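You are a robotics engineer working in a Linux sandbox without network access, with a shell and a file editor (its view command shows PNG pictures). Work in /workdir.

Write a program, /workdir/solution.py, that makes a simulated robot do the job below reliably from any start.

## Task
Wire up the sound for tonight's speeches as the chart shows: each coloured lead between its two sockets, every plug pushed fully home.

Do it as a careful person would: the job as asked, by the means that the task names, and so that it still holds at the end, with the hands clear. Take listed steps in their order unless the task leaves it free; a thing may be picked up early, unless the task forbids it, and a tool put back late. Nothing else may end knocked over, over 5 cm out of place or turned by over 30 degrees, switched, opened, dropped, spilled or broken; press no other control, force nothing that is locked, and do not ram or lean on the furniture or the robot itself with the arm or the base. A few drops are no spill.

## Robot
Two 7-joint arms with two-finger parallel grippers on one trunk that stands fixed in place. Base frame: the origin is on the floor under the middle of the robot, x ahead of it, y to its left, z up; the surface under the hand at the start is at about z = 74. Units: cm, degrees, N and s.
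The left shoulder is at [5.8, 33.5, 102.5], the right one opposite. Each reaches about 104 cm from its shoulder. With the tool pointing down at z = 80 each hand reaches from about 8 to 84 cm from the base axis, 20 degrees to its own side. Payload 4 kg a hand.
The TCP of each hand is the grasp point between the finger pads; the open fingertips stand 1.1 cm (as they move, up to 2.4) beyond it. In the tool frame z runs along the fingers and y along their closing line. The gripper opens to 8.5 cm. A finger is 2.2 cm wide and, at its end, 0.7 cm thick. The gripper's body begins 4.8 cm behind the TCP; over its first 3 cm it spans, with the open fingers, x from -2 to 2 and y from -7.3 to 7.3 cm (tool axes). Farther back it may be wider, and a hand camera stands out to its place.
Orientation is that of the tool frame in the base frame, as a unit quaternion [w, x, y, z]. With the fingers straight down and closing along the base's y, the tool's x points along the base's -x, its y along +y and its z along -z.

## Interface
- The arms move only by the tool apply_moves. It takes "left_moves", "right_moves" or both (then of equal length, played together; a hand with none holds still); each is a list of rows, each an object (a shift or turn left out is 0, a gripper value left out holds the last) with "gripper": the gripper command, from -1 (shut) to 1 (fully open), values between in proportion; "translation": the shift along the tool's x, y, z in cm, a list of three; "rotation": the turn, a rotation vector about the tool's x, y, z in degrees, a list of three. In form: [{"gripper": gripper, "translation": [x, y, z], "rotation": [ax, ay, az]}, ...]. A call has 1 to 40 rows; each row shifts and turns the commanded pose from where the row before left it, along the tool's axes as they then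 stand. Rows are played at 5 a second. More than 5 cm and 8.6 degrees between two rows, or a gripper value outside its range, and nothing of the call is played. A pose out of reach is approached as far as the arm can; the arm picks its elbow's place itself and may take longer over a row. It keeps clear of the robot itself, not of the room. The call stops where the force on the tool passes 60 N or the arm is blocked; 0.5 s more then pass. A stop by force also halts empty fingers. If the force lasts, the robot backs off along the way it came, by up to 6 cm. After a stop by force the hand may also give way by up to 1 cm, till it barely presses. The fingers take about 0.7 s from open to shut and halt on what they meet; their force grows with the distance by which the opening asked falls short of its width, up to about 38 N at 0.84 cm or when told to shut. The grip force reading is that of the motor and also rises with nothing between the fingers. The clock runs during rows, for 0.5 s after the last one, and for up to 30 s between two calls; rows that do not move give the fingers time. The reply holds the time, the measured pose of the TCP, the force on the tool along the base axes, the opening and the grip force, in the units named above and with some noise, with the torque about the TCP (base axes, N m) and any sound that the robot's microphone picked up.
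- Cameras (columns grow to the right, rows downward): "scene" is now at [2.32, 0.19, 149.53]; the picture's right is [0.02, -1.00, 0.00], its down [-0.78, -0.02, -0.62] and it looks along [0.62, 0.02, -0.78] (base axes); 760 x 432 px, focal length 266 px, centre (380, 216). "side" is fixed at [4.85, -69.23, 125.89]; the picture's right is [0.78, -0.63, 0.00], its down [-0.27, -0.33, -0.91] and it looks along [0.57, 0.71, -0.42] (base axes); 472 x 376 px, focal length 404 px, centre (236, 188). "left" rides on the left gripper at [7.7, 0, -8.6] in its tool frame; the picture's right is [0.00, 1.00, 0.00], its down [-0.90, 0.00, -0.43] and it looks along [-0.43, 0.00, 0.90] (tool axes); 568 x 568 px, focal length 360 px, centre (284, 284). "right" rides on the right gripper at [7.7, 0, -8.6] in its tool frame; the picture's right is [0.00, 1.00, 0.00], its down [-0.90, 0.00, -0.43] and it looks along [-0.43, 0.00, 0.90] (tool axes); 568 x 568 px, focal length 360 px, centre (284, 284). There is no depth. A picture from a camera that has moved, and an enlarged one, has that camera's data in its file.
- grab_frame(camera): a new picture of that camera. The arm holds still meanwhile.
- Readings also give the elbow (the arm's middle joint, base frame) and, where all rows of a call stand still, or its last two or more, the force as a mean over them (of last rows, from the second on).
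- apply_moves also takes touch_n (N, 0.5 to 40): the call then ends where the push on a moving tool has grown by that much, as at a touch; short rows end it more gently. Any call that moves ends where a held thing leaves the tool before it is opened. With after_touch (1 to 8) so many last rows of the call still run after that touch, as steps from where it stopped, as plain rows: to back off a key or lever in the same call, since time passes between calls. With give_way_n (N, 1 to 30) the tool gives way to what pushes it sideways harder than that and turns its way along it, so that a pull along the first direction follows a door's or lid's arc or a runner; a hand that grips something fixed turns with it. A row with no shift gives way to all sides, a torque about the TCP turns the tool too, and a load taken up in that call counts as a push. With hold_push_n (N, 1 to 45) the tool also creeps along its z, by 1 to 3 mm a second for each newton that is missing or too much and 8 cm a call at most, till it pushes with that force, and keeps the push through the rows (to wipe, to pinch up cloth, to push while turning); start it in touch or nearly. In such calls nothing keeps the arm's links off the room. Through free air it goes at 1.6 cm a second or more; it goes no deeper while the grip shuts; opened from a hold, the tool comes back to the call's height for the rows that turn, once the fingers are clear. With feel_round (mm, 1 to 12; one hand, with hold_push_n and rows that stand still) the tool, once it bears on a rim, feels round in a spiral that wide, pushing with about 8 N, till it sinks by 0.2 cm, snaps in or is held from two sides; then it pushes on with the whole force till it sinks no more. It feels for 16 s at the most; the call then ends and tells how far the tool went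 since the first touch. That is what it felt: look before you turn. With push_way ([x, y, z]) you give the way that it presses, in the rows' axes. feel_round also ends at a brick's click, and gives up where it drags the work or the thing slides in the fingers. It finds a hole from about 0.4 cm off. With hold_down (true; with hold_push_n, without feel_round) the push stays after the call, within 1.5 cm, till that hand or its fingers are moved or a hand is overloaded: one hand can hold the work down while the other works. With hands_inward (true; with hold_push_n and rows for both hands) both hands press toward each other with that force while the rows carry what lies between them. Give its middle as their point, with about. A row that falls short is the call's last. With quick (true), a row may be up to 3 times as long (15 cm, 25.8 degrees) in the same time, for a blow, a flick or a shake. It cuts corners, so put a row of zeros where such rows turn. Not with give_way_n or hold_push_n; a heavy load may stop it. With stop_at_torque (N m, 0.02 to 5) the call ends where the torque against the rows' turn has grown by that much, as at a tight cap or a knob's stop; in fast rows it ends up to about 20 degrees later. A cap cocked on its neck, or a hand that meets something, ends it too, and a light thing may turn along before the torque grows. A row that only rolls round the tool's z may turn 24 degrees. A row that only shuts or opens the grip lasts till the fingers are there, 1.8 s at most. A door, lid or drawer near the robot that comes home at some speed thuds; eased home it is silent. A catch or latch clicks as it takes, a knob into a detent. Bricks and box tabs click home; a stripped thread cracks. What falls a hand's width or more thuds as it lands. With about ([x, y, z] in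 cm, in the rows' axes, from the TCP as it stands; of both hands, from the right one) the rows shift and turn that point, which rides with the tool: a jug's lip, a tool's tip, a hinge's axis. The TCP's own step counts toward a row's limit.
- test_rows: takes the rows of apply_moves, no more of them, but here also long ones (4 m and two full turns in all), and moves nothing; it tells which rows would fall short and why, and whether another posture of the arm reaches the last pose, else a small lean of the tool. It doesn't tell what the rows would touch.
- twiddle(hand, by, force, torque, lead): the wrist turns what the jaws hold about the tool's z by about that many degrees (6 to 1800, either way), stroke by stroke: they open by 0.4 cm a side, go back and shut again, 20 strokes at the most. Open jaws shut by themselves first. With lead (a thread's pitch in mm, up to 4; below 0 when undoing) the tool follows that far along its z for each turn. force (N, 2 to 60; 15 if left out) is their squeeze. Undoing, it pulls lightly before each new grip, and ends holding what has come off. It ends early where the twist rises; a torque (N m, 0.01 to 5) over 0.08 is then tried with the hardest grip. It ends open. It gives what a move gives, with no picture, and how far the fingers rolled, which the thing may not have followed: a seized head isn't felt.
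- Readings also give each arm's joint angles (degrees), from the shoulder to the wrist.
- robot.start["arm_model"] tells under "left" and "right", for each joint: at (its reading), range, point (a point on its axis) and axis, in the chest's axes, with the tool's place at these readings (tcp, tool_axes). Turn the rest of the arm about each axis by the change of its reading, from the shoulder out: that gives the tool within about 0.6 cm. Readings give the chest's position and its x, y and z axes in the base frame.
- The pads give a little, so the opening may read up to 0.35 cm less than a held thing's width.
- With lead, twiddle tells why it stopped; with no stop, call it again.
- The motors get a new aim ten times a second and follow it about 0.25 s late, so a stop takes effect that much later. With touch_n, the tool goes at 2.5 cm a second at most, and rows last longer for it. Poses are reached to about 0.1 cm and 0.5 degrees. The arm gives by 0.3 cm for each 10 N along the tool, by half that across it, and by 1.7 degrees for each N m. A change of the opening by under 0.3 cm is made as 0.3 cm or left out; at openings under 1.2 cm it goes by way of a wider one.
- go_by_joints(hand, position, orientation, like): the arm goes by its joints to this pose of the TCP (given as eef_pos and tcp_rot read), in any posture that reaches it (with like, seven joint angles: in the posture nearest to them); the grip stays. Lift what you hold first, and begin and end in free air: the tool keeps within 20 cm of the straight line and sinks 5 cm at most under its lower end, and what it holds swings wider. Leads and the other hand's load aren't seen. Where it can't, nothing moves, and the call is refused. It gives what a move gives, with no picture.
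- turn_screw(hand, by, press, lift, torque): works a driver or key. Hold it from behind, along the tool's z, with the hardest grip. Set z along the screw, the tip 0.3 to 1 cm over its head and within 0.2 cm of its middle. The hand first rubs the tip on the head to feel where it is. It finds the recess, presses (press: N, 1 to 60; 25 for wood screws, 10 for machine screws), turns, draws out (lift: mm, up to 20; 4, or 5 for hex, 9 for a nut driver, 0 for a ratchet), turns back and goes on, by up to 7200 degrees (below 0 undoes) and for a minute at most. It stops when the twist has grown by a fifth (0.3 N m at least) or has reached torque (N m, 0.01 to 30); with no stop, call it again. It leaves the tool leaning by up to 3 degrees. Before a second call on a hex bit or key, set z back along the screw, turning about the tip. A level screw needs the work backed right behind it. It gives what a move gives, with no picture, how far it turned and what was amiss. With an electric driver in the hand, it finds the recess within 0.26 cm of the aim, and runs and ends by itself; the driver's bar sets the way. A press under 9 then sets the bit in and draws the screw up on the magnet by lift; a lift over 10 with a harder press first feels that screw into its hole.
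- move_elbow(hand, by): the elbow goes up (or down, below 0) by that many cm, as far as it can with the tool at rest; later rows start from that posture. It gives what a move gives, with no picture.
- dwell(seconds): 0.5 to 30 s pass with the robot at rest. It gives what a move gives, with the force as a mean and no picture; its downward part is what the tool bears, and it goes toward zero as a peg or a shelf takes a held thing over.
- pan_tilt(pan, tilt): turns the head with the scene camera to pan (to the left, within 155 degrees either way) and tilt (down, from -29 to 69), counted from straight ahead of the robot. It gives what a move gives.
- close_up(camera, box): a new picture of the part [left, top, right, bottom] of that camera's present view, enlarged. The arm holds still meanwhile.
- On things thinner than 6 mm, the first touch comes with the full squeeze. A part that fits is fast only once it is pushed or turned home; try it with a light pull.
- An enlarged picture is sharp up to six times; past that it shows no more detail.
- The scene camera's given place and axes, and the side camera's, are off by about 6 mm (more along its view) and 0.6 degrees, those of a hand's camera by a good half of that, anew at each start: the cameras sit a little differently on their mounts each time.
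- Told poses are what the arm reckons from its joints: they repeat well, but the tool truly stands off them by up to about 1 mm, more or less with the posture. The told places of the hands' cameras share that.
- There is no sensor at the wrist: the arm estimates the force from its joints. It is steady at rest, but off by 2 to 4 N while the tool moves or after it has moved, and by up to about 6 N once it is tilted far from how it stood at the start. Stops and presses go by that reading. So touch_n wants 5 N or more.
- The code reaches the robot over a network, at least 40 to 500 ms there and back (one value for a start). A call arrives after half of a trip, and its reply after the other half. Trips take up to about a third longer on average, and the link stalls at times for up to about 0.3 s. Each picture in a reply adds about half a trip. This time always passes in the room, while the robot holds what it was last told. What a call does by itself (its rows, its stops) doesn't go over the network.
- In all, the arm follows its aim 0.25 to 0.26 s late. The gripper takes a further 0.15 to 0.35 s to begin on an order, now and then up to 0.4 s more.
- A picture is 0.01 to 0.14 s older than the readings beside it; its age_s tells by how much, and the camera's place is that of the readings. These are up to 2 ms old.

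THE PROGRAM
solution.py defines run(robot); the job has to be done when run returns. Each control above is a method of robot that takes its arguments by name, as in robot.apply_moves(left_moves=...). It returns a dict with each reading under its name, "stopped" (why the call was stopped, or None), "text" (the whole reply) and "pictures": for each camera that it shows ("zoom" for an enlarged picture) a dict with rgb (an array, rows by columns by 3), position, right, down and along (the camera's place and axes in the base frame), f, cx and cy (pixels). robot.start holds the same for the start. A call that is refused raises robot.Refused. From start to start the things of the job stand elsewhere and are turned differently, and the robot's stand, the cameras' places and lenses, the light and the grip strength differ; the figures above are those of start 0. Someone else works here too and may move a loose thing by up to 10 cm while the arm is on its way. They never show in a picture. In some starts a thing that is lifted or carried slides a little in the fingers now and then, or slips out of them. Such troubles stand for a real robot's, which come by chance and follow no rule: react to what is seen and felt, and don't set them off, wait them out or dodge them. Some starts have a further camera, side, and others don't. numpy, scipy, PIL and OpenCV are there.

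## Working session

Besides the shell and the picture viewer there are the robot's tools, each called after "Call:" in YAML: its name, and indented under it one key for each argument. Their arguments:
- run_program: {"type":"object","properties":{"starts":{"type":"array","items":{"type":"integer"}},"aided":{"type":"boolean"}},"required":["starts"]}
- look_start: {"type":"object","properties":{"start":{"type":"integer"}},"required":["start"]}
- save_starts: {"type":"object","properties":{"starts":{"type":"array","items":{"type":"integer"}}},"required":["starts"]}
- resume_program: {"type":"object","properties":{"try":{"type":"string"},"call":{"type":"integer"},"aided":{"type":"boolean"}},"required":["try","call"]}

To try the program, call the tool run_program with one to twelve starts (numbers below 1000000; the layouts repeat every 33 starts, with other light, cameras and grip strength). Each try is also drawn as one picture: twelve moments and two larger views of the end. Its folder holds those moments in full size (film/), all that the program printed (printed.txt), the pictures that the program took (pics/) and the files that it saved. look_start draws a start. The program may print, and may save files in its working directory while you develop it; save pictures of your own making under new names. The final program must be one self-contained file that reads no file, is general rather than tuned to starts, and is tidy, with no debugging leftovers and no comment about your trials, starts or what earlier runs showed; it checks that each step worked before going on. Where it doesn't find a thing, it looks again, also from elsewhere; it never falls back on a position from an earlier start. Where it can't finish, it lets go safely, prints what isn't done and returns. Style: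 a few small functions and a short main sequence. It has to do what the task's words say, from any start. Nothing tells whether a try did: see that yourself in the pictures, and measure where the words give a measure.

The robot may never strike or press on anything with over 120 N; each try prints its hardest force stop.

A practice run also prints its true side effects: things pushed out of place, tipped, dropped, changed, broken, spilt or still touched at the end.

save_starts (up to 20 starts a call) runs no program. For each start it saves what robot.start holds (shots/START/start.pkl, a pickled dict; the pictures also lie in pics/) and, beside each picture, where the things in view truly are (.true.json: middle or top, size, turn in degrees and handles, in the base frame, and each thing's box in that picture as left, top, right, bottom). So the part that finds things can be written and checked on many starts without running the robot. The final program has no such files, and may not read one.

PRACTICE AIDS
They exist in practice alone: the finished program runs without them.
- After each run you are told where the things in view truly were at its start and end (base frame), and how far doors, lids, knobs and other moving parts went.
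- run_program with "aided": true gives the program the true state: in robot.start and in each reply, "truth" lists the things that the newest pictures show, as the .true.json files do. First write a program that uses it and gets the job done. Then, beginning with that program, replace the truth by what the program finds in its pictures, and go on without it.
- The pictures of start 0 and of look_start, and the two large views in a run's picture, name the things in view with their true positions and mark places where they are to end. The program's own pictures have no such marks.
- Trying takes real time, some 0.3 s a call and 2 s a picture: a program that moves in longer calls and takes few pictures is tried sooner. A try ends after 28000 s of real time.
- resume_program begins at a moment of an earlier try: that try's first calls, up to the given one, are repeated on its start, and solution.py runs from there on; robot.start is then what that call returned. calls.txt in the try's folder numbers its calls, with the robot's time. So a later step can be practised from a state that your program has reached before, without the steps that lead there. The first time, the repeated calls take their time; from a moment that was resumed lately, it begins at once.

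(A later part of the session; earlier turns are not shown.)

```bash
cd /workdir && cat b.sh && wc -l src/*.py && cat src/a_head.py src/b_arm.py src/c_sockets.py
```

```text
cd /workdir; cat src/[a-g]_*.py src/z_dev.py > solution.py; python3 -m pyflakes solution.py 2>/dev/null || python3 -m py_compile solution.py
  112 src/a_head.py
  120 src/b_arm.py
  201 src/c_sockets.py
  125 src/d_map.py
   74 src/e_hand.py
  178 src/f_moves.py
  178 src/g_plan.py
   31 src/z_dev.py
 1019 total
"""Wire up the sound units as the chart shows.

The head camera reads the chart and maps the leads. The hand cameras measure the sockets and the
plug between the fingers. Each plug is freed if need be, picked up, lined up and pushed home.
Lengths are in cm, angles in degrees and forces in N, all in the robot's base frame.
"""
from collections import Counter, namedtuple

import cv2
import numpy as np
from scipy import ndimage
from scipy.optimize import least_squares
from scipy.sparse.csgraph import dijkstra
from scipy.spatial.distance import cdist
from scipy.spatial.transform import Rotation

X, Y, Z = np.eye(3)
SIDE = {"left": 1, "right": -1}
TABLE = 74.0
SOCKET_HEIGHT = 3.2
RING_RADIUS = 0.95
BODY = 3.0  # length of a plug's body
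SLEEVE = 1.0  # length of the cone between body and cord
CELL = 0.1  # grid step of the table maps

Kind = namedtuple("Kind", "radius pin pin_radius hue")
KINDS = {
    "white": Kind(0.6, 1.0, 0.275, None),
    "yellow": Kind(0.7, 3.0, 0.32, 50),
    "red": Kind(0.7, 3.0, 0.32, 2),
    "green": Kind(0.6, 1.4, 0.175, 135),
    "blue": Kind(0.6, 1.4, 0.175, 210),
}
LABEL = {colour: number for number, colour in enumerate(KINDS, 1)}
SOCKETS = 2 * len(KINDS)


class Setback(Exception):
    """A step did not work."""


def unit(v):
    return v / np.maximum(np.linalg.norm(v, axis=-1, keepdims=True), 1e-9)


def heading(yaw):
    return np.array([np.cos(np.radians(yaw)), np.sin(np.radians(yaw)), 0.0])


def yaw_of(v):
    return float(np.degrees(np.arctan2(v[1], v[0])))


def sheet(origin, row_axis, rows, column_axis, columns):
    """A plane grid of points."""
    return origin + np.multiply.outer(rows, row_axis)[:, None] + np.multiply.outer(columns, column_axis)


# ---------------------------------------------------------------- pictures

def project(pic, points):
    d = points - pic["position"]
    scale = pic["f"] / np.maximum(d @ pic["along"], 1e-3)
    return np.stack([pic["cx"] + scale * (d @ pic["right"]), pic["cy"] + scale * (d @ pic["down"])], -1)


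def remounted(pic, error):
    """The picture with its camera shifted by error[:3] and turned by error[3:], in its own axes."""
    axes = np.c_[pic["right"], pic["down"], pic["along"]]
    right, down, along = (axes @ Rotation.from_rotvec(error[3:], degrees=True).as_matrix()).T
    return dict(pic, position=pic["position"] + axes @ error[:3], right=right, down=down, along=along)


def sample(image, pixels):
    at = (pixels - 0.5).astype(np.float32)
    return cv2.remap(image.astype(np.float32), at[..., 0], at[..., 1], cv2.INTER_LINEAR)


def inset(pic, pixels):
    """How far pixels lie inside the picture's border."""
    return np.minimum(pixels, pic["rgb"].shape[1::-1] - pixels).min(-1)


def flatten(pics, grid):
    """What the pictures show at a grid of points; black where none shows it."""
    image, best = np.zeros(grid.shape, np.float32), np.ones(grid.shape[:2])
    for pic in pics:
        pixels = project(pic, grid)
        depth = inset(pic, pixels)
        image = np.where((depth > best)[..., None], sample(pic["rgb"], pixels), image)
        best = np.maximum(best, depth)
    return image


class Camera:
    """A camera whose pictures are corrected for how it sits on its mount."""

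    def __init__(self, robot, name):
        self.robot, self.name, self.error = robot, name, np.zeros(6)

    def picture(self):
        return remounted(self.robot.grab_frame(camera=self.name)["pictures"][self.name], self.error)

    def close_up(self, view, points):
        """An enlarged picture of that part of the present view which holds the points."""
        pixels = project(view, np.reshape(points, (-1, 3)))
        size = np.array(view["rgb"].shape[1::-1])
        low = np.clip(pixels.min(0), 0, size - 40)
        box = [int(v) for v in (*low, *np.clip(pixels.max(0), low + 40, size))]
        return remounted(self.robot.close_up(camera=self.name, box=box)["pictures"]["zoom"], self.error)


# ---------------------------------------------------------------- arms

FINGERTIP = 2.35  # how far the nearly shut fingertips stand beyond the TCP


def attitude(yaw, tilt=0.0, lean=0.0):
    """Fingers down, the camera behind them as seen along yaw; tilt swings them ahead, lean to the left."""
    return Rotation.from_euler("xyz", [lean, -tilt, yaw], degrees=True).as_matrix() @ np.diag([-1.0, 1, -1])


def hand_outline(gap):
    """Points on the outside of the hand, in its own frame."""
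    sections = [(FINGERTIP, -1.1, 1.1, gap / 2 + 0.75), (0.8, -1.1, 1.1, gap / 2 + 1.4),
                (-1.0, -1.2, 1.2, gap / 2 + 1.7), (-2.2, -1.6, 1.6, gap / 2 + 3.2), (-4.8, -2, 2, gap / 2 + 4.6),
                (-7.5, -2, 2, 6.5), (-7.9, -3.8, 3.8, 4.3), (-14, -4.6, 4.6, 4.6)]
    points = [(x, y, z) for z, low, high, wide in sections for x in (low, high) for y in np.linspace(-wide, wide, 7)]
    return np.array(points + [(x, y, z) for x in (6, 11) for y in (-2.5, 2.5) for z in (-7.5, -12)])


class Arm:
    """One arm, with the pose that it was last told to take."""

    def __init__(self, robot, name):
        self.robot, self.name = robot, name
        self.reading, self.sounds = robot.start, []
        self.aim, self.gap, self.parked = self.pose(), 8.5, False
        self.camera = Camera(robot, name)
        self.shoulder = np.add(robot.start["chest position"], robot.start["arm_model"][name]["point"][1])
        self.sockets = {}

    def read(self, what):
        return np.array(self.reading[f"{self.name}_{what}"], float)

    def pose(self):
        return self.read("eef_pos"), Rotation.from_quat(np.roll(self.read("tcp_rot"), -1)).as_matrix()

    def place(self, point):
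        """Where a point of the tool stands."""
        position, rotation = self.pose()
        return position + rotation @ point

    def heard(self, sound):
        return any(sound in line for line in self.sounds)

    def play(self, rows, **options):
        """Play rows; tell why they were stopped, if they were."""
        self.reading = self.robot.apply_moves(**{f"{self.name}_moves": rows}, **options)
        self.parked = False
        self.sounds += [line for line in self.reading["text"].splitlines() if line.startswith("heard")]
        if self.reading["stopped"]:
            self.aim = self.pose()
        return self.reading["stopped"]

    def move(self, position, rotation=None, step=4.0, gap=None, **options):
        """Go straight to a pose, by step cm a row; tell why the move was stopped, if it was."""
        start, turned = self.aim
        rotation = turned if rotation is None else rotation
        turn = Rotation.from_matrix(rotation @ turned.T).as_rotvec()
        count = 1 + int(max(np.linalg.norm(position - start) / step, np.degrees(np.linalg.norm(turn)) / min(8, 3 * step)))
        rows = []
        for i in range(count):
            axes = Rotation.from_rotvec(turn * i / count).as_matrix() @ turned
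            rows.append({"translation": ((position - start) @ axes / count).tolist(),
                         "rotation": (np.degrees(turn) @ axes / count).tolist()})
        if gap is not None:
            self.gap, rows[0]["gripper"] = gap, gap / 4.25 - 1
        self.aim = position, rotation
        for first in range(0, count, 40):
            if self.play(rows[first:first + 40], **options):
                break
        return self.reading["stopped"]

    def go(self, *pose, **options):
        """A move that has to arrive."""
        if self.move(*pose, **options):
            raise Setback(f"the {self.name} arm was held up")

    def shift(self, vector, **options):
        return self.move(self.aim[0] + vector, **options)

    def settle(self, position, rotation, point, tolerance):
        """Correct by small steps till a point of the tool stands where that pose puts it."""
        for _ in range(4):
            miss = position + rotation @ point - self.place(point)
            if np.linalg.norm(miss) < tolerance:
                break
            self.shift(miss * min(0.7, 0.3 / np.linalg.norm(miss)))

    def grip(self, gap):
        self.gap = gap
        self.play([{"gripper": gap / 4.25 - 1}])
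        return self.read("finger_gap")

    def reaches(self, position, rotation):
        wrist = position - 31 * rotation[:, 2] - self.shoulder
        twist = SIDE[self.name] * (yaw_of(-rotation[:, 0]) - yaw_of(wrist))
        return 27 < np.linalg.norm(wrist) < 71 and -185 < twist < 160

    def park(self):
        """Rise and go to the side of the table, out of the head camera's view."""
        self.shift(Z * max(0.0, TABLE + 14 - self.aim[0][2]))
        self.move(np.array([38, SIDE[self.name] * 55, TABLE + 20]), attitude(0))
        self.parked = True

    def flip_wrist(self):
        """Take the wrist posture in which the hand can turn far both ways from straight ahead."""
        for x, y in ((38, 42), (36, 50), (42, 36)):
            if self.read("joint angles")[5] < 0:
                return
            self.move(np.array([x, SIDE[self.name] * y, TABLE + 30]), attitude(0))
            flipped = (self.read("joint angles") * [1, 1, 1, 1, 1, -1, 1] + [180, 180, 180, 180, 0, 180, 0]) % 360 - 180
            try:
                self.reading = self.robot.go_by_joints(
                    hand=self.name, position=self.aim[0].tolist(), orientation=[0, 0, 1, 0],
                    like=np.clip(flipped, -172, 172).tolist())
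            except self.robot.Refused:
                continue
            self.aim = self.pose()


# ---------------------------------------------------------------- sockets and chart

def edge_field(image, blur, floor):
    """Edge directions as complex numbers of twice their angle; a clear edge has length 1."""
    image = cv2.GaussianBlur(image.astype(np.float32), (0, 0), blur)
    slope = (cv2.Sobel(image, cv2.CV_32F, 1, 0) + 1j * cv2.Sobel(image, cv2.CV_32F, 0, 1)) / 8
    return (slope ** 2).mean(2) / ((abs(slope) ** 2).mean(2) + floor ** 2)


def roundness(image, radius):
    """For each pixel, how much of a circle of that radius lies around it (1 at most)."""
    edges = edge_field(image, 1.0, 1.5)
    span = np.arange(-int(radius) - 3, int(radius) + 4)
    offset = np.add.outer(1j * span, span)
    ring = np.exp(-(abs(offset) - radius) ** 2 / 2)
    kernel = ring * np.exp(2j * np.angle(offset)) / ring.sum()
    return sum(cv2.filter2D(part(edges).copy(), -1, part(kernel).copy()) for part in (np.real, np.imag))


def row_of_circles(image, radius):
    """(row, column) of one circle for each socket, in a nearly level line from left to right."""
    score = np.max([roundness(image, radius * size) for size in (0.88, 1, 1.12)], 0)
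    peaks = np.argwhere((score == ndimage.maximum_filter(score, int(2 * radius))) & (score > 0.3))
    peaks = peaks[np.argsort(-score[tuple(peaks.T)])][:80]
    lines = []
    for first in peaks[:20]:
        for slope in np.arange(-0.2, 0.2, 0.004):
            on_line = peaks[abs((peaks - first) @ [1, -slope]) < radius / 2][:SOCKETS]
            if len(on_line) == SOCKETS:
                lines.append((score[tuple(on_line.T)].min(), on_line[np.argsort(on_line[:, 1])]))
    quality, circles = max(lines, key=lambda line: line[0], default=(0, None))
    if quality < 0.6:
        raise Setback("the row of sockets is not in sight")
    return circles


def spot_sockets(head, distance):
    """Rough places of the sockets, from left to right, and the pictures that show them."""
    view = head.picture()
    grid = sheet(X * distance, Z, np.arange(TABLE + 18, TABLE - 12, -0.1), Y, np.arange(60, -60, -0.1))
    pics = [head.close_up(view, part) for part in (grid[:, :620], grid[:, -620:])]
    rays = grid[tuple(row_of_circles(flatten(pics, grid), RING_RADIUS / 0.1).T)] - view["position"]
    return view["position"] + rays * (TABLE + SOCKET_HEIGHT - view["position"][2]) / rays[:, 2:], pics


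def read_chart(head, sockets):
    """The colour that the chart behind the units gives to each socket, from left to right."""
    grid = sheet(sockets.mean(0) + X * 16, Z, np.arange(50, 12, -0.1), Y, np.arange(38, -38, -0.1))
    image = flatten([head.close_up(head.picture(), grid)], grid)
    dots = cv2.blur(image, (7, 7))[tuple(row_of_circles(image, 8.3).T)]
    hue, saturation, _ = cv2.cvtColor((dots / dots[dots.min(1).argmax()])[None], cv2.COLOR_RGB2HSV)[0].T
    tinted = [colour for colour, kind in KINDS.items() if kind.hue]
    colours = ["white" if s < 0.25 else min(tinted, key=lambda colour: hue_gap(h, colour))
               for h, s in zip(hue, saturation)]
    if any(colours.count(colour) != 2 for colour in KINDS):
        raise Setback("the chart could not be read")
    return colours


def hue_gap(hue, colour):
    return abs((hue - KINDS[colour].hue + 180) % 360 - 180)


def find_ring(pic, guess, along, span):
    """The pixel of the middle of a socket's ring near the guess, or None if it is not in full view."""
    steps = np.arange(-span - 1.2, span + 1.2, 0.06)
    grid = sheet(guess, Z, steps, along, steps)
    score = roundness(flatten([pic], grid), RING_RADIUS / 0.06) * (np.linalg.norm(grid - guess, axis=2) < span)
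    middle = grid[np.unravel_index(score.argmax(), score.shape)]
    angles, radii = np.radians(np.arange(0, 360, 5)), RING_RADIUS + np.arange(-0.25, 0.25, 0.005)
    terms = np.c_[np.cos(angles), np.sin(angles), np.cos(2 * angles), np.sin(2 * angles), np.ones(72)]
    spokes = middle + (terms[:, :2] @ [along, Z])[:, None] * radii[:, None]
    change = ndimage.gaussian_filter1d(flatten([pic], spokes), 7, axis=1, order=1)
    rim = radii[np.linalg.norm(change, axis=2).argmax(1)]
    fit = least_squares(lambda c: terms @ c - rim, [0, 0, 0, 0, RING_RADIUS], loss="cauchy", f_scale=0.02)
    if score.max() < 0.5 or np.mean(abs(fit.fun) < 0.06) < 0.75:
        return None
    return project(pic, middle + fit.x[:2] @ [along, Z])


class Bench:
    """The row of units and the table top in front of it."""

    UNIT_HEIGHT, KNOB_HEIGHT, SPEAKER_HEIGHT = 7.0, 9.5, 18.5
    SPEAKER, SPEAKER_HALF_WIDTH = 7, 5.7  # the speaker has the eighth socket from the left

    def __init__(self, sockets):
        self.sockets = sockets
        self.origin = np.r_[sockets.mean(0)[:2], TABLE]
        self.yaw = yaw_of(sockets[0] - sockets[-1]) - 90
        self.inward, self.along = heading(self.yaw), heading(self.yaw + 90)
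        self.front_edge, self.ends = 40.0, (-64.0, 64.0)
        self.filled = set()

    def depth(self, points):
        """Distance in front of the units' faces."""
        return (self.origin - points) @ self.inward

    def margin(self, points):
        """Distance from the table's free edges."""
        across = (points - self.origin) @ self.along
        return np.minimum.reduce([self.front_edge - self.depth(points), across - self.ends[0], self.ends[1] - across])

    def top_view(self, head):
        """The table top as a flat image, its grid and the pictures it was made of."""
        grid = sheet(self.origin + Z * 0.5, -self.inward, np.arange(-6, self.front_edge + 1, CELL),
                     self.along, np.arange(self.ends[1], self.ends[0], -CELL))
        view = head.picture()
        pics = [head.close_up(view, grid[:, max(part[0] - 10, 0):part[-1] + 10])
                for part in np.array_split(np.arange(grid.shape[1]), 2)]
        return flatten(pics, grid), grid, pics

    def find_edges(self, head):
        image, grid, _ = self.top_view(head)
        depth, across = self.depth(grid[:, 0]), (grid[0] - self.origin) @ self.along
        rows, columns = (depth > 3) & (depth < 18), abs(across) < 35
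        hsv = cv2.cvtColor(image / np.median(image[rows][:, columns], (0, 1)), cv2.COLOR_RGB2HSV)
        grey = (hsv[..., 1] < 0.2) & (hsv[..., 2] > 0.35)
        self.front_edge = depth[grey[:, columns].mean(1) > 0.5].max() - 0.9
        self.ends = tuple(across[grey[rows].mean(0) > 0.5][[-1, 0]])

    def blocks(self, points, room=0.3):
        """Whether any of the points comes too near a unit or a plug that sits in its socket."""
        depth, height = self.depth(points) - room, points[:, 2] - TABLE - room
        aside = abs((points[:, None] - self.sockets) @ self.along) - room
        hit = (depth < 0) & (height < self.UNIT_HEIGHT) | (depth < -2) & (height < self.KNOB_HEIGHT) | (depth < -8)
        hit |= (depth < 0.3) & (aside[:, self.SPEAKER] < self.SPEAKER_HALF_WIDTH) & (height < self.SPEAKER_HEIGHT)
        hit |= (depth < 7) & (aside[:, list(self.filled)] < 0.8).any(1) & (height < SOCKET_HEIGHT + 0.7)
        return bool(hit.any())


def fit_camera(pics, bench, free):
    """A camera's mounting error, and the places of the sockets that it saw well, which it may correct if free."""
    sockets = bench.sockets

    def places(guess):
        x, z = guess[6:10].reshape(2, 2) @ [np.ones(SOCKETS), sockets[:, 1] / 100]
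        return np.c_[x + sockets[:, 0].mean(), guess[10:] + sockets[:, 1], z + sockets[:, 2].mean()] if free else sockets

    def sight(guess, span):
        views = [(pic, remounted(pic, guess[:6])) for pic in pics]
        seen = [(pic, socket, find_ring(view, place, bench.along, span)) for pic, view in views
                for socket, place in enumerate(places(guess)) if inset(view, project(view, place)) > 15]
        return [sighting for sighting in seen if sighting[2] is not None]

    def misses(guess):
        at = places(guess)
        return np.array([project(remounted(pic, guess[:6]), at[socket]) - pixel for pic, socket, pixel in sightings])

    best = np.zeros(10 + SOCKETS)
    for span in (2.8, 1.2, 0.4):
        sightings = sight(best, span)
        if len(sightings) < 7:
            raise Setback("the sockets could not be measured")
        for noise in (4 * span, span, span / 4):
            best = least_squares(lambda guess: np.r_[misses(guess).ravel() / noise, guess[:6] / 0.6, guess[6:] / 3],
                                 best, loss="cauchy").x
    fitting = Counter(socket for (_, socket, _), miss in zip(sightings, misses(best)) if np.linalg.norm(miss) < 1)
    note("fit", best[:6], len(sightings), dict(fitting), np.median(abs(misses(best))), places(best).T)  #DEV
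    return best[:6], {socket: places(best)[socket] for socket, count in fitting.items() if count > 1}


def measure_sockets(arm, bench):
    """Look at the sockets on this arm's side from several poses, which also calibrates its camera."""
    side = SIDE[arm.name]
    own = bench.sockets[side * bench.sockets[:, 1] > -8]
    middle, outward = (own[0] + own[-1]) / 2, side * (own[0] - own[-1]) / 2
    pics = []
    for depth, aside, height, yaw, tilt in ((15, 0.8, 13, 0, 25), (11, 0.7, 7, 20, 25), (11, 0.6, 7, -40, 20),
                                            (10, 0.15, 13, -65, 0), (10, 0, 4, 0, 40), (15, -0.7, 13, -10, 25),
                                            (11, -0.7, 7, 15, 25), (10, -0.3, 13, 65, 0)):
        arm.move(middle - bench.inward * depth + outward * aside + Z * height,
                 attitude(bench.yaw + side * yaw, tilt), gap=8.5)
        pics.append(arm.camera.picture())
    arm.park()
    arm.camera.error, arm.sockets = fit_camera(pics, bench, free=True)


def get_bearings(robot, head, arms):
    """The measured bench and the colour of the lead for each socket."""
    for pan, tilt, distance in ((0, 45, 65), (0, 42, 75), (5, 47, 55), (-5, 44, 65)):
        try:
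            for camera in (head, *(arm.camera for arm in arms)):
                camera.error = np.zeros(6)
            robot.pan_tilt(pan=pan, tilt=tilt)
            rough, pics = spot_sockets(head, distance)
            wiring = read_chart(head, rough)
            for arm in arms:
                measure_sockets(arm, Bench(rough))
            places = [[arm.sockets[socket] for arm in arms if socket in arm.sockets] for socket in range(SOCKETS)]
            if not all(places):
                raise Setback("a socket was not measured")
            bench = Bench(np.array([np.mean(seen, 0) for seen in places]))
            head.error, _ = fit_camera(pics, bench, free=False)
            bench.find_edges(head)
            return bench, wiring
        except Setback as setback:
            print(f"Looking again: {setback}.")
    raise Setback("the units and their chart were not found")
```

```bash
cd /workdir && cat src/d_map.py src/e_hand.py
```

```text
# ---------------------------------------------------------------- leads on the table

Plug = namedtuple("Plug", "colour front axis")  # middle of the body's front face; the way the pin points
Cord = namedtuple("Cord", "points way distance")  # places on a cord; way and distance to one of its ends


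def classify(ratio):
    """Lead labels for colours given as a ratio to the bare table's."""
    hue, saturation, value = cv2.split(cv2.cvtColor(ratio.astype(np.float32), cv2.COLOR_RGB2HSV))
    labels = np.zeros(hue.shape, np.uint8)
    for colour, kind in KINDS.items():
        if kind.hue:
            labels[(hue_gap(hue, colour) < 20) & (saturation > 0.33) & (value > 0.45)] = LABEL[colour]
        else:
            labels[(ratio.min(2) > 1.14) & (saturation < 0.2)] = LABEL[colour]
    return labels


def bare_table(image, valid):
    """The image as it would be without the leads, shadows included."""
    def smooth(layer):
        return cv2.blur(cv2.blur(layer.astype(np.float32), (35, 35)), (35, 35))

    ground = overall = np.median(image[valid], 0)
    for brightest in (1.25, 1.12, 1.08):
        _, saturation, value = cv2.split(cv2.cvtColor(image / ground, cv2.COLOR_RGB2HSV))
        bare = valid & (saturation < 0.12) & (value < brightest) & (value > 0.4)
        ground = (smooth(image * bare[..., None]) + 0.01 * overall) / (smooth(bare)[..., None] + 0.01)
    return ground


def patch(start, end, inner, outer, step=0.15):
    """Points along + 1j * across that fill two strips, one on each side of an axis."""
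    across = np.linspace(inner, outer, 2 + int((outer - inner) / step))
    return np.add.outer(np.linspace(start, end, 2 + int((end - start) / step)), 1j * np.r_[across, -across]).ravel()


class Map:
    """Which lead covers each cell of a piece of the table, and the plugs that lie there."""

    METAL, UNSEEN = 6, 7

    def __init__(self, bench, image, grid):
        self.grid, self.corner = grid, grid[0, 0]
        self.axes = unit(np.array([grid[1, 0], grid[0, 1]]) - self.corner)
        valid = image.any(2) & (bench.depth(grid) > 0.6) & (bench.margin(grid) > 0.5)
        ground = bare_table(image, valid)
        self.grey = np.median(ground[valid], 0)
        self.labels = np.where(valid, cv2.medianBlur(classify(image / ground), 3), self.UNSEEN)
        self.plugs = {}
        for colour in reversed(KINDS):  # white comes last, as the other plugs' pins shine white
            self.plugs[colour] = self.find_plugs(colour)
            for plug in self.plugs[colour]:
                pin = self.cells(plug.front, plug.axis, patch(0.1, KINDS[colour].pin + 0.3, 0, 0.4, 0.05))
                self.labels[pin] = np.where(self.labels[pin] > LABEL["white"], self.labels[pin], self.METAL)

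    def flat(self, vector):
        return complex(*(self.axes @ vector))

    def cells(self, origin, axis, shape):
        at = (self.flat(origin - self.corner) + self.flat(axis) * shape) / CELL
        return tuple(np.clip(np.rint(v).astype(int), 0, n - 1) for v, n in zip((at.real, at.imag), self.labels.shape))

    def clutter(self, origin, axis, shape, ignore, metal=True):
        """The share of a patch on which lies anything but the named lead; pins count if metal."""
        harmless = 0, self.UNSEEN, LABEL.get(ignore, 0), 0 if metal else self.METAL
        return 1 - np.isin(self.labels[self.cells(origin, axis, shape)], harmless).mean()

    def find_plugs(self, colour):
        own = self.labels == LABEL[colour]
        bulk = cv2.blur(own.astype(np.float32), (11, 11))
        found = []
        for _ in range(5):
            seed = self.grid[np.unravel_index(bulk.argmax(), bulk.shape)]
            if bulk.max() < 0.72:
                break
            score, plug = self.fit_plug(colour, own, seed)
            middle = plug.front - plug.axis * BODY / 2
            if score > 0.55 and all(np.linalg.norm(middle - other) > 1.1 for _, _, other in found):
                found.append((score, plug, middle))
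            bulk[self.cells(plug.front, plug.axis, patch(-BODY - SLEEVE, 0.3, 0, 0.8, 0.05))] = 0
            bulk[self.cells(seed, X, patch(-1, 1, 0, 1, 0.05))] = 0
        return [plug for _, plug, _ in sorted(found, key=lambda entry: -entry[0])[:2]]

    def fit_plug(self, colour, own, seed):
        """Lay a plug's outline over a thick spot of its colour."""
        radius, half = KINDS[colour].radius, BODY / 2
        outside = cv2.GaussianBlur(own.astype(np.float32), (0, 0), 1.2)
        inside = cv2.GaussianBlur(np.where(own, 1, 0.4 * (self.labels > 0)).astype(np.float32), (0, 0), 1.2)
        zones = [(inside, 0.8, patch(0.1 - half, half - 0.1, 0.1, radius - 0.1, 0.25)),
                 (inside, 0.25, patch(-half - 1.8, -half - 0.3, 0.03, 0.1, 0.25)),
                 (outside, -0.35, patch(-half - 0.8, half, radius + 0.15, radius + 0.35, 0.25)),
                 (outside, -0.35, patch(half + 0.15, half + 0.8, 0.1, radius, 0.25))]
        place, turn = self.flat(seed - self.corner), 0.0
        for shifts, turns in ((np.arange(-1.5, 1.6, 0.25), np.arange(0, 360, 10)),
                              (np.arange(-0.25, 0.26, 0.05), np.arange(-8, 9, 1))):
            places = (place + np.add.outer(shifts, 1j * shifts)).ravel()
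            ways = np.exp(1j * np.radians(turn + turns))
            score = 0
            for layer, weight, shape in zones:
                at = (places[:, None, None] + ways[:, None] * shape) / CELL
                score = score + weight * ndimage.map_coordinates(layer, [at.real, at.imag], order=1).mean(2)
            i, j = np.unravel_index(score.argmax(), score.shape)
            place, turn = places[i], turn + turns[j]
        axis = heading(turn)[:2] @ self.axes
        return score.max(), Plug(colour, self.corner + [place.real, place.imag] @ self.axes + axis * half, axis)

    def cord(self, colour, start):
        """Follow a lead from its place nearest to start, also where other leads cover it."""
        own = self.labels == LABEL[colour]
        cells = np.argwhere(own)
        _, group, count = np.unique(cells // 6 @ [10000, 1], return_inverse=True, return_counts=True)
        points = np.stack([np.bincount(group, v) / count for v in self.grid[own].T], 1)[count >= 6]
        if len(points) < 8:
            raise Setback(f"the {colour} lead is not in sight")
        near = cdist(points, self.grid[own]) < 0.7
        points = near @ self.grid[own] / near.sum(1, keepdims=True)
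        gaps = cdist(points, points) + 1e-6
        reach = dijkstra(np.where(gaps < 5, gaps, 0), indices=np.linalg.norm(points - start, axis=1).argmin())
        joined = np.isfinite(reach)
        points, reach, gaps = points[joined], reach[joined], gaps[joined][:, joined]
        pull = (gaps < 1.6) * (reach[:, None] - reach)
        return Cord(points, unit(pull @ points - pull.sum(1, keepdims=True) * points), reach)


# ---------------------------------------------------------------- plugs in the fingers and in the sockets

def plug_rims(colour):
    """Points on the rims of a plug seen from behind and above, and their directions, as (ahead, aside, up)."""
    kind = KINDS[colour]
    rims = [(-BODY - SLEEVE, 0.28, 0, 80, 4), (-BODY, 0.38, 0, 70, 3), (0.05 - BODY, kind.radius, 80, 135, 10),
            (-0.05, kind.radius, 0, 65, 10), (kind.pin - 0.05, kind.pin_radius, 0, 70, 5)]
    ahead, radius, angle = np.array([(ahead, radius, side * angle) for ahead, radius, first, last, count in rims
                                     for angle in np.radians(np.linspace(first, last, count)) for side in (-1, 1)]).T
    return np.c_[ahead, radius * np.sin(angle), radius * np.cos(angle)], np.c_[0 * ahead, np.cos(angle), -np.sin(angle)]


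def rim_match(pic, colour, fronts, axes, blur):
    """For each pose of a plug, how well its rims lie on edges in the picture (1 at most)."""
    rims, tangents = plug_rims(colour)
    edges = edge_field(np.sqrt(pic["rgb"] + 4.0), blur, 0.06 / blur ** 0.5)
    pixels, onward = (project(pic, fronts[:, None] + points @ axes.swapaxes(-1, -2))
                      for points in (rims, rims + 0.01 * tangents))
    column, row = np.clip(pixels.astype(int), 0, np.array(edges.shape[::-1]) - 1).T
    return -(edges[row, column].T * np.exp(-2j * np.angle((onward - pixels) @ [1, 1j]))).real.mean(1)


def fit_held_plug(pic, plug):
    """Shift and tip a plug between the fingers till it fits the picture; both are in the tool's frame."""
    middle = plug.front - plug.axis * BODY / 2
    ray = unit((middle - pic["position"]) * [1, 0, 1])
    best = np.zeros(4)
    for blur, steps, counts in ((3.5, (0.04, 0.2, 0.05, 1.5), (30, 4, 2, 14)),
                                (1.5, (0.01, 0.05, 0.015, 0.3), (5, 6, 4, 7))):
        tries = best + (np.indices(2 * np.array(counts) + 1).reshape(4, -1).T - counts) * steps
        turns = Rotation.from_rotvec(np.outer(tries[:, 3], Y), degrees=True).as_matrix()
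        axes = turns @ np.c_[plug.axis, Y, np.cross(plug.axis, Y)]
        fronts = middle + tries[:, :3] @ [np.cross(ray, Y), ray, Y] + axes[..., 0] * BODY / 2
        match = rim_match(pic, plug.colour, fronts, axes, blur)
        choice = (match - 0.02 * np.linalg.norm(tries / [0.3, 0.15, 0.3, 2.5], axis=1)).argmax()
        best = tries[choice]
    note("held", best, match[choice])  #DEV
    if match[choice] < 0.4:
        raise Setback(f"the {plug.colour} plug does not sit well in the fingers")
    return Plug(plug.colour, fronts[choice], axes[choice, :, 0])


def inspect(arm, plug):
    """Measure how the plug sits in the fingers now."""
    position, rotation = arm.pose()
    area = sheet(plug.front, plug.axis, [-BODY - 2, KINDS[plug.colour].pin + 2], Y, [-1, 1])
    pic = arm.camera.close_up(arm.camera.picture(), position + area @ rotation.T)
    pic.update({axis: pic[axis] @ rotation for axis in ("right", "down", "along")},
               position=(pic["position"] - position) @ rotation)
    keep("held", pic=pic, plug=tuple(plug), pose=arm.pose(), sockets=arm.sockets)  #DEV
    return fit_held_plug(pic, plug)


def occupied(pics, bench, table, socket, colour):
    """Whether the head camera shows a plug of that colour sticking out of a socket."""
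    plug = sheet(bench.sockets[socket], -bench.inward, np.arange(2, 4.3, 0.1), bench.along, [-0.05, 0.05])
    return np.mean(classify(flatten(pics, plug) / table.grey) == LABEL[colour]) > 0.7


def seat_gap(arm, bench, socket, colour):
    """Measure with the hand camera how far the plug in a socket stands from fully home."""
    mouth = arm.sockets[socket]
    arm.go(mouth - bench.inward * 6.5 + Z * 5.5, attitude(bench.yaw, 30), gap=3.2)
    area = sheet(mouth, -bench.inward, [-2, KINDS[colour].pin + 5], bench.along, [-1, 1])
    pic = arm.camera.close_up(arm.camera.picture(), area)
    gaps, aside = np.mgrid[-0.3:KINDS[colour].pin:0.01, -0.2:0.2:0.02].reshape(2, -1, 1)
    match = rim_match(pic, colour, mouth - gaps * bench.inward + aside * bench.along, np.c_[bench.inward, bench.along, Z], 2.5)
    note("gap", socket, gaps[match.argmax(), 0], aside[match.argmax(), 0], match.max(), truth(colour))  #DEV
    keep("seat", pic=pic, mouth=mouth, colour=colour, yaw=bench.yaw)  #DEV
    if match.max() < 0.35:
        raise Setback(f"the {colour} plug did not stay in its socket")
    return gaps[match.argmax(), 0]
```

```bash
cd /workdir && cat src/f_moves.py
```

```text
# ---------------------------------------------------------------- handling

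CARRY_HEIGHT = 6.0
SNAG = 12  # a pull that ends a move with a lead in hand


def standing(point, rotation, gap):
    """Where the TCP is when the fingertips stand on the table around a point."""
    lowest = (hand_outline(gap) @ rotation[2]).min()
    return np.r_[(point - rotation[:, 2] * FINGERTIP)[:2], TABLE + 0.1 - lowest]


def can_stand(arm, bench, point, rotation, gap):
    position = standing(point, rotation, gap)
    return (bench.margin(point) > 1 and arm.reaches(position, rotation)
            and not bench.blocks(position + hand_outline(gap) @ rotation.T))


def set_down(arm, point, rotation, gap, leeway):
    """Lower the fingertips till they touch the table, or something less than leeway above it."""
    position = standing(point, rotation, gap)
    arm.go(position + Z * 6, rotation, gap=gap)
    arm.go(position + Z * 1.8, step=1, touch_n=8)
    arm.settle(position + Z * 1.8, rotation, Z * FINGERTIP, 0.12)
    arm.shift(Z * -2.1, step=0.25, touch_n=6)
    height = arm.pose()[0][2] - position[2]
    note("down", height)  #DEV
    arm.shift(Z * 0.08)
    if height > leeway:
        raise Setback("something lies under the fingers")


def look_closer(arm, bench, point, way, height):
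    """Map the table around a point with the hand camera, for things of that height."""
    point = np.r_[point[:2], TABLE + height]
    above = point + way * 2 + Z * 11
    arm.go(above - bench.inward * max(0.0, 8.5 - bench.depth(above)), attitude(yaw_of(way)), gap=6)
    steps = np.arange(-9, 9, CELL)
    grid = sheet(point, -X, steps, -Y, steps)
    return Map(bench, flatten([arm.camera.picture()], grid), grid)


def grasp(plug, socket):
    """Where and how the fingers take a plug; they slant more where the tall speaker would be in the hand's way."""
    return plug.front - plug.axis * 1.75, attitude(yaw_of(plug.axis), 15 if socket == Bench.SPEAKER else 8)


def crowding(table, plug):
    """How much of other leads lies on top of a plug, and how much where the fingers go."""
    kind = KINDS[plug.colour]
    return (table.clutter(plug.front, plug.axis, patch(-BODY, kind.pin - 0.2, 0, 0.1), plug.colour, metal=False),
            table.clutter(plug.front, plug.axis, patch(-3.2, -0.6, kind.radius, kind.radius + 1.3), plug.colour))


def pick(arm, bench, plug, socket):
    """Take a plug from the table; tell where it is in the tool's frame."""
    radius = KINDS[plug.colour].radius
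    table = look_closer(arm, bench, plug.front, plug.axis, radius)
    near = [seen for seen in table.plugs[plug.colour]
            if np.linalg.norm(seen.front - plug.front) < 2.5 and seen.axis @ plug.axis > 0.8]
    if not near or not can_stand(arm, bench, *grasp(near[0], socket), 1.6):
        raise Setback(f"the {plug.colour} plug is not where it was seen")
    plug = near[0]._replace(front=near[0].front - near[0].axis * radius / 3)  # seen from behind, its top juts out
    note("pick", plug.front + plug.axis * (KINDS[plug.colour].pin - 4) / 2, yaw_of(plug.axis), *crowding(table, plug), truth(plug.colour))  #DEV
    set_down(arm, *grasp(plug, socket), 2 * radius + (0.6 if crowding(table, plug)[1] else 1.2), 0.55)
    if abs(arm.grip(0) - 2 * radius) > 0.15:
        raise Setback(f"the fingers did not close on the {plug.colour} plug alone")
    position, rotation = arm.pose()
    return Plug(plug.colour, (plug.front - position) @ rotation * [1, 0, 1], unit(plug.axis @ rotation * [1, 0, 1]))


def level_pose(plug, tip, yaw):
    """The pose that holds a plug level, its pin's tip at that point."""
    rotation = attitude(yaw, np.degrees(np.arcsin(plug.axis[2])))
    return tip - rotation @ pin_tip(plug), rotation


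def pin_tip(plug):
    return plug.front + plug.axis * KINDS[plug.colour].pin


def carry(arm, bench, plug, socket):
    """Bring a plug before its socket, turning it early so that the cord bows away from the units."""
    goal, rotation = level_pose(plug, arm.sockets[socket] - bench.inward * 7 + Z * (CARRY_HEIGHT - SOCKET_HEIGHT), bench.yaw)
    arm.go(np.r_[arm.aim[0][:2], goal[2]], touch_n=SNAG)
    aside = (arm.aim[0] - goal) @ bench.along
    if aside * (arm.aim[1] @ plug.axis @ bench.along) > 10:
        arm.go(goal + bench.along * aside / 2, rotation, touch_n=SNAG)
    else:
        arm.go(arm.aim[0] - bench.inward * max(0.0, 9 - bench.depth(arm.aim[0])), touch_n=SNAG)
    arm.go(goal, rotation, touch_n=SNAG)


def press(arm, bench, point, at_rest, force):
    """Push on by small steps, giving way to side loads, till the plug has snapped and goes no deeper."""
    position, rotation = arm.pose()
    line = before = position + rotation @ point
    arm.sounds.clear()
    for _ in range(30):
        position, turned = arm.pose()
        at, load = position + turned @ point, arm.read("wrist_force") - at_rest
        if -load @ bench.inward > force or arm.heard("snap") and (at - before) @ bench.inward < 0.06:
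            break
        sideways = 0.4 * (line - at) + 0.025 * load
        step = sideways + bench.inward * (0.2 - sideways @ bench.inward)
        righted = (Rotation.from_matrix(rotation @ turned.T) ** 0.8).as_matrix() @ arm.aim[1]
        before = at
        if arm.move(arm.aim[0] + (arm.aim[1] - righted) @ point + step, righted, step=0.5):
            break
    arm.move(*arm.pose(), step=0.5)
    return arm.heard("snap")


def press_by_sleeve(arm, bench, socket, gap):
    """Push on the shoulder of a plug that stands gap from home; this grip cannot slide or cock it."""
    rotation, corner = attitude(bench.yaw, 30), np.array([-1.1, 0, FINGERTIP - 0.3])
    position = arm.sockets[socket] - bench.inward * (gap + BODY + 0.35) - rotation @ corner
    arm.go(position, rotation, step=1, touch_n=SNAG)
    arm.settle(position, rotation, corner, 0.1)
    at_rest = arm.read("wrist_force")
    note("sleeve")  #DEV
    if arm.grip(0) > 0.5:
        press(arm, bench, corner, at_rest, 44)
    arm.grip(2.6)


def insert(arm, bench, plug, socket):
    """Feel the pin into its socket and push it home."""
    mouth, pin = arm.sockets[socket], KINDS[plug.colour].pin
    waiting = arm.aim
    for spiral in (4, 6, 8):
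        plug = inspect(arm, plug)
        position, rotation = level_pose(plug, mouth - bench.inward * 0.7, bench.yaw)
        arm.go(position - bench.inward * 1.5, rotation, touch_n=SNAG)
        arm.go(position, step=0.5)
        arm.settle(position, rotation, pin_tip(plug), 0.1)
        at_rest = arm.read("wrist_force")
        note("aligned", arm.place(plug.front + plug.axis * (pin - 4) / 2), mouth, truth(plug.colour))  #DEV
        arm.sounds.clear()
        arm.play([{}] * 3, feel_round=spiral, hold_push_n=11, push_way=(bench.inward @ rotation).tolist(),
                 about=pin_tip(plug).tolist())
        arm.aim = arm.pose()
        note("felt", arm.place(pin_tip(plug)) - mouth, truth(plug.colour))  #DEV
        home = arm.heard("snap")
        if home or (arm.place(pin_tip(plug)) - mouth) @ bench.inward > 0.3 * pin:
            break
        arm.shift(bench.inward * -2.5, step=0.5)
        arm.go(*waiting, touch_n=SNAG)
    else:
        raise Setback(f"the {plug.colour} pin did not find its socket")
    if pin < 2:
        home |= press(arm, bench, plug.front, at_rest, 22)
    arm.grip(2.6)
    return home


def make_fast(arm, bench, socket, colour, snapped):
    """See to it that the plug in a socket is fully home."""
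    for pushes in range(4):
        gap = seat_gap(arm, bench, socket, colour)
        if gap < 0.15 and (snapped or pushes):
            return
        if pushes < 3:
            press_by_sleeve(arm, bench, socket, gap)
    raise Setback(f"the {colour} plug does not go fully home")


def withdraw(arm, bench):
    """Lay down whatever the hand holds, let go and leave the table."""
    if arm.gap == 0 and arm.read("finger_gap") > 0.2:
        if arm.pose()[0][2] > TABLE + 3.6:
            arm.shift(-bench.inward * max(0.0, 10 - bench.depth(arm.aim[0])), touch_n=25)
            arm.shift(Z * (TABLE + FINGERTIP - arm.aim[0][2]), step=0.4, touch_n=6)
        arm.grip(2.6)
    arm.shift(Z * 5 - bench.inward * 1.5)
    arm.park()
```

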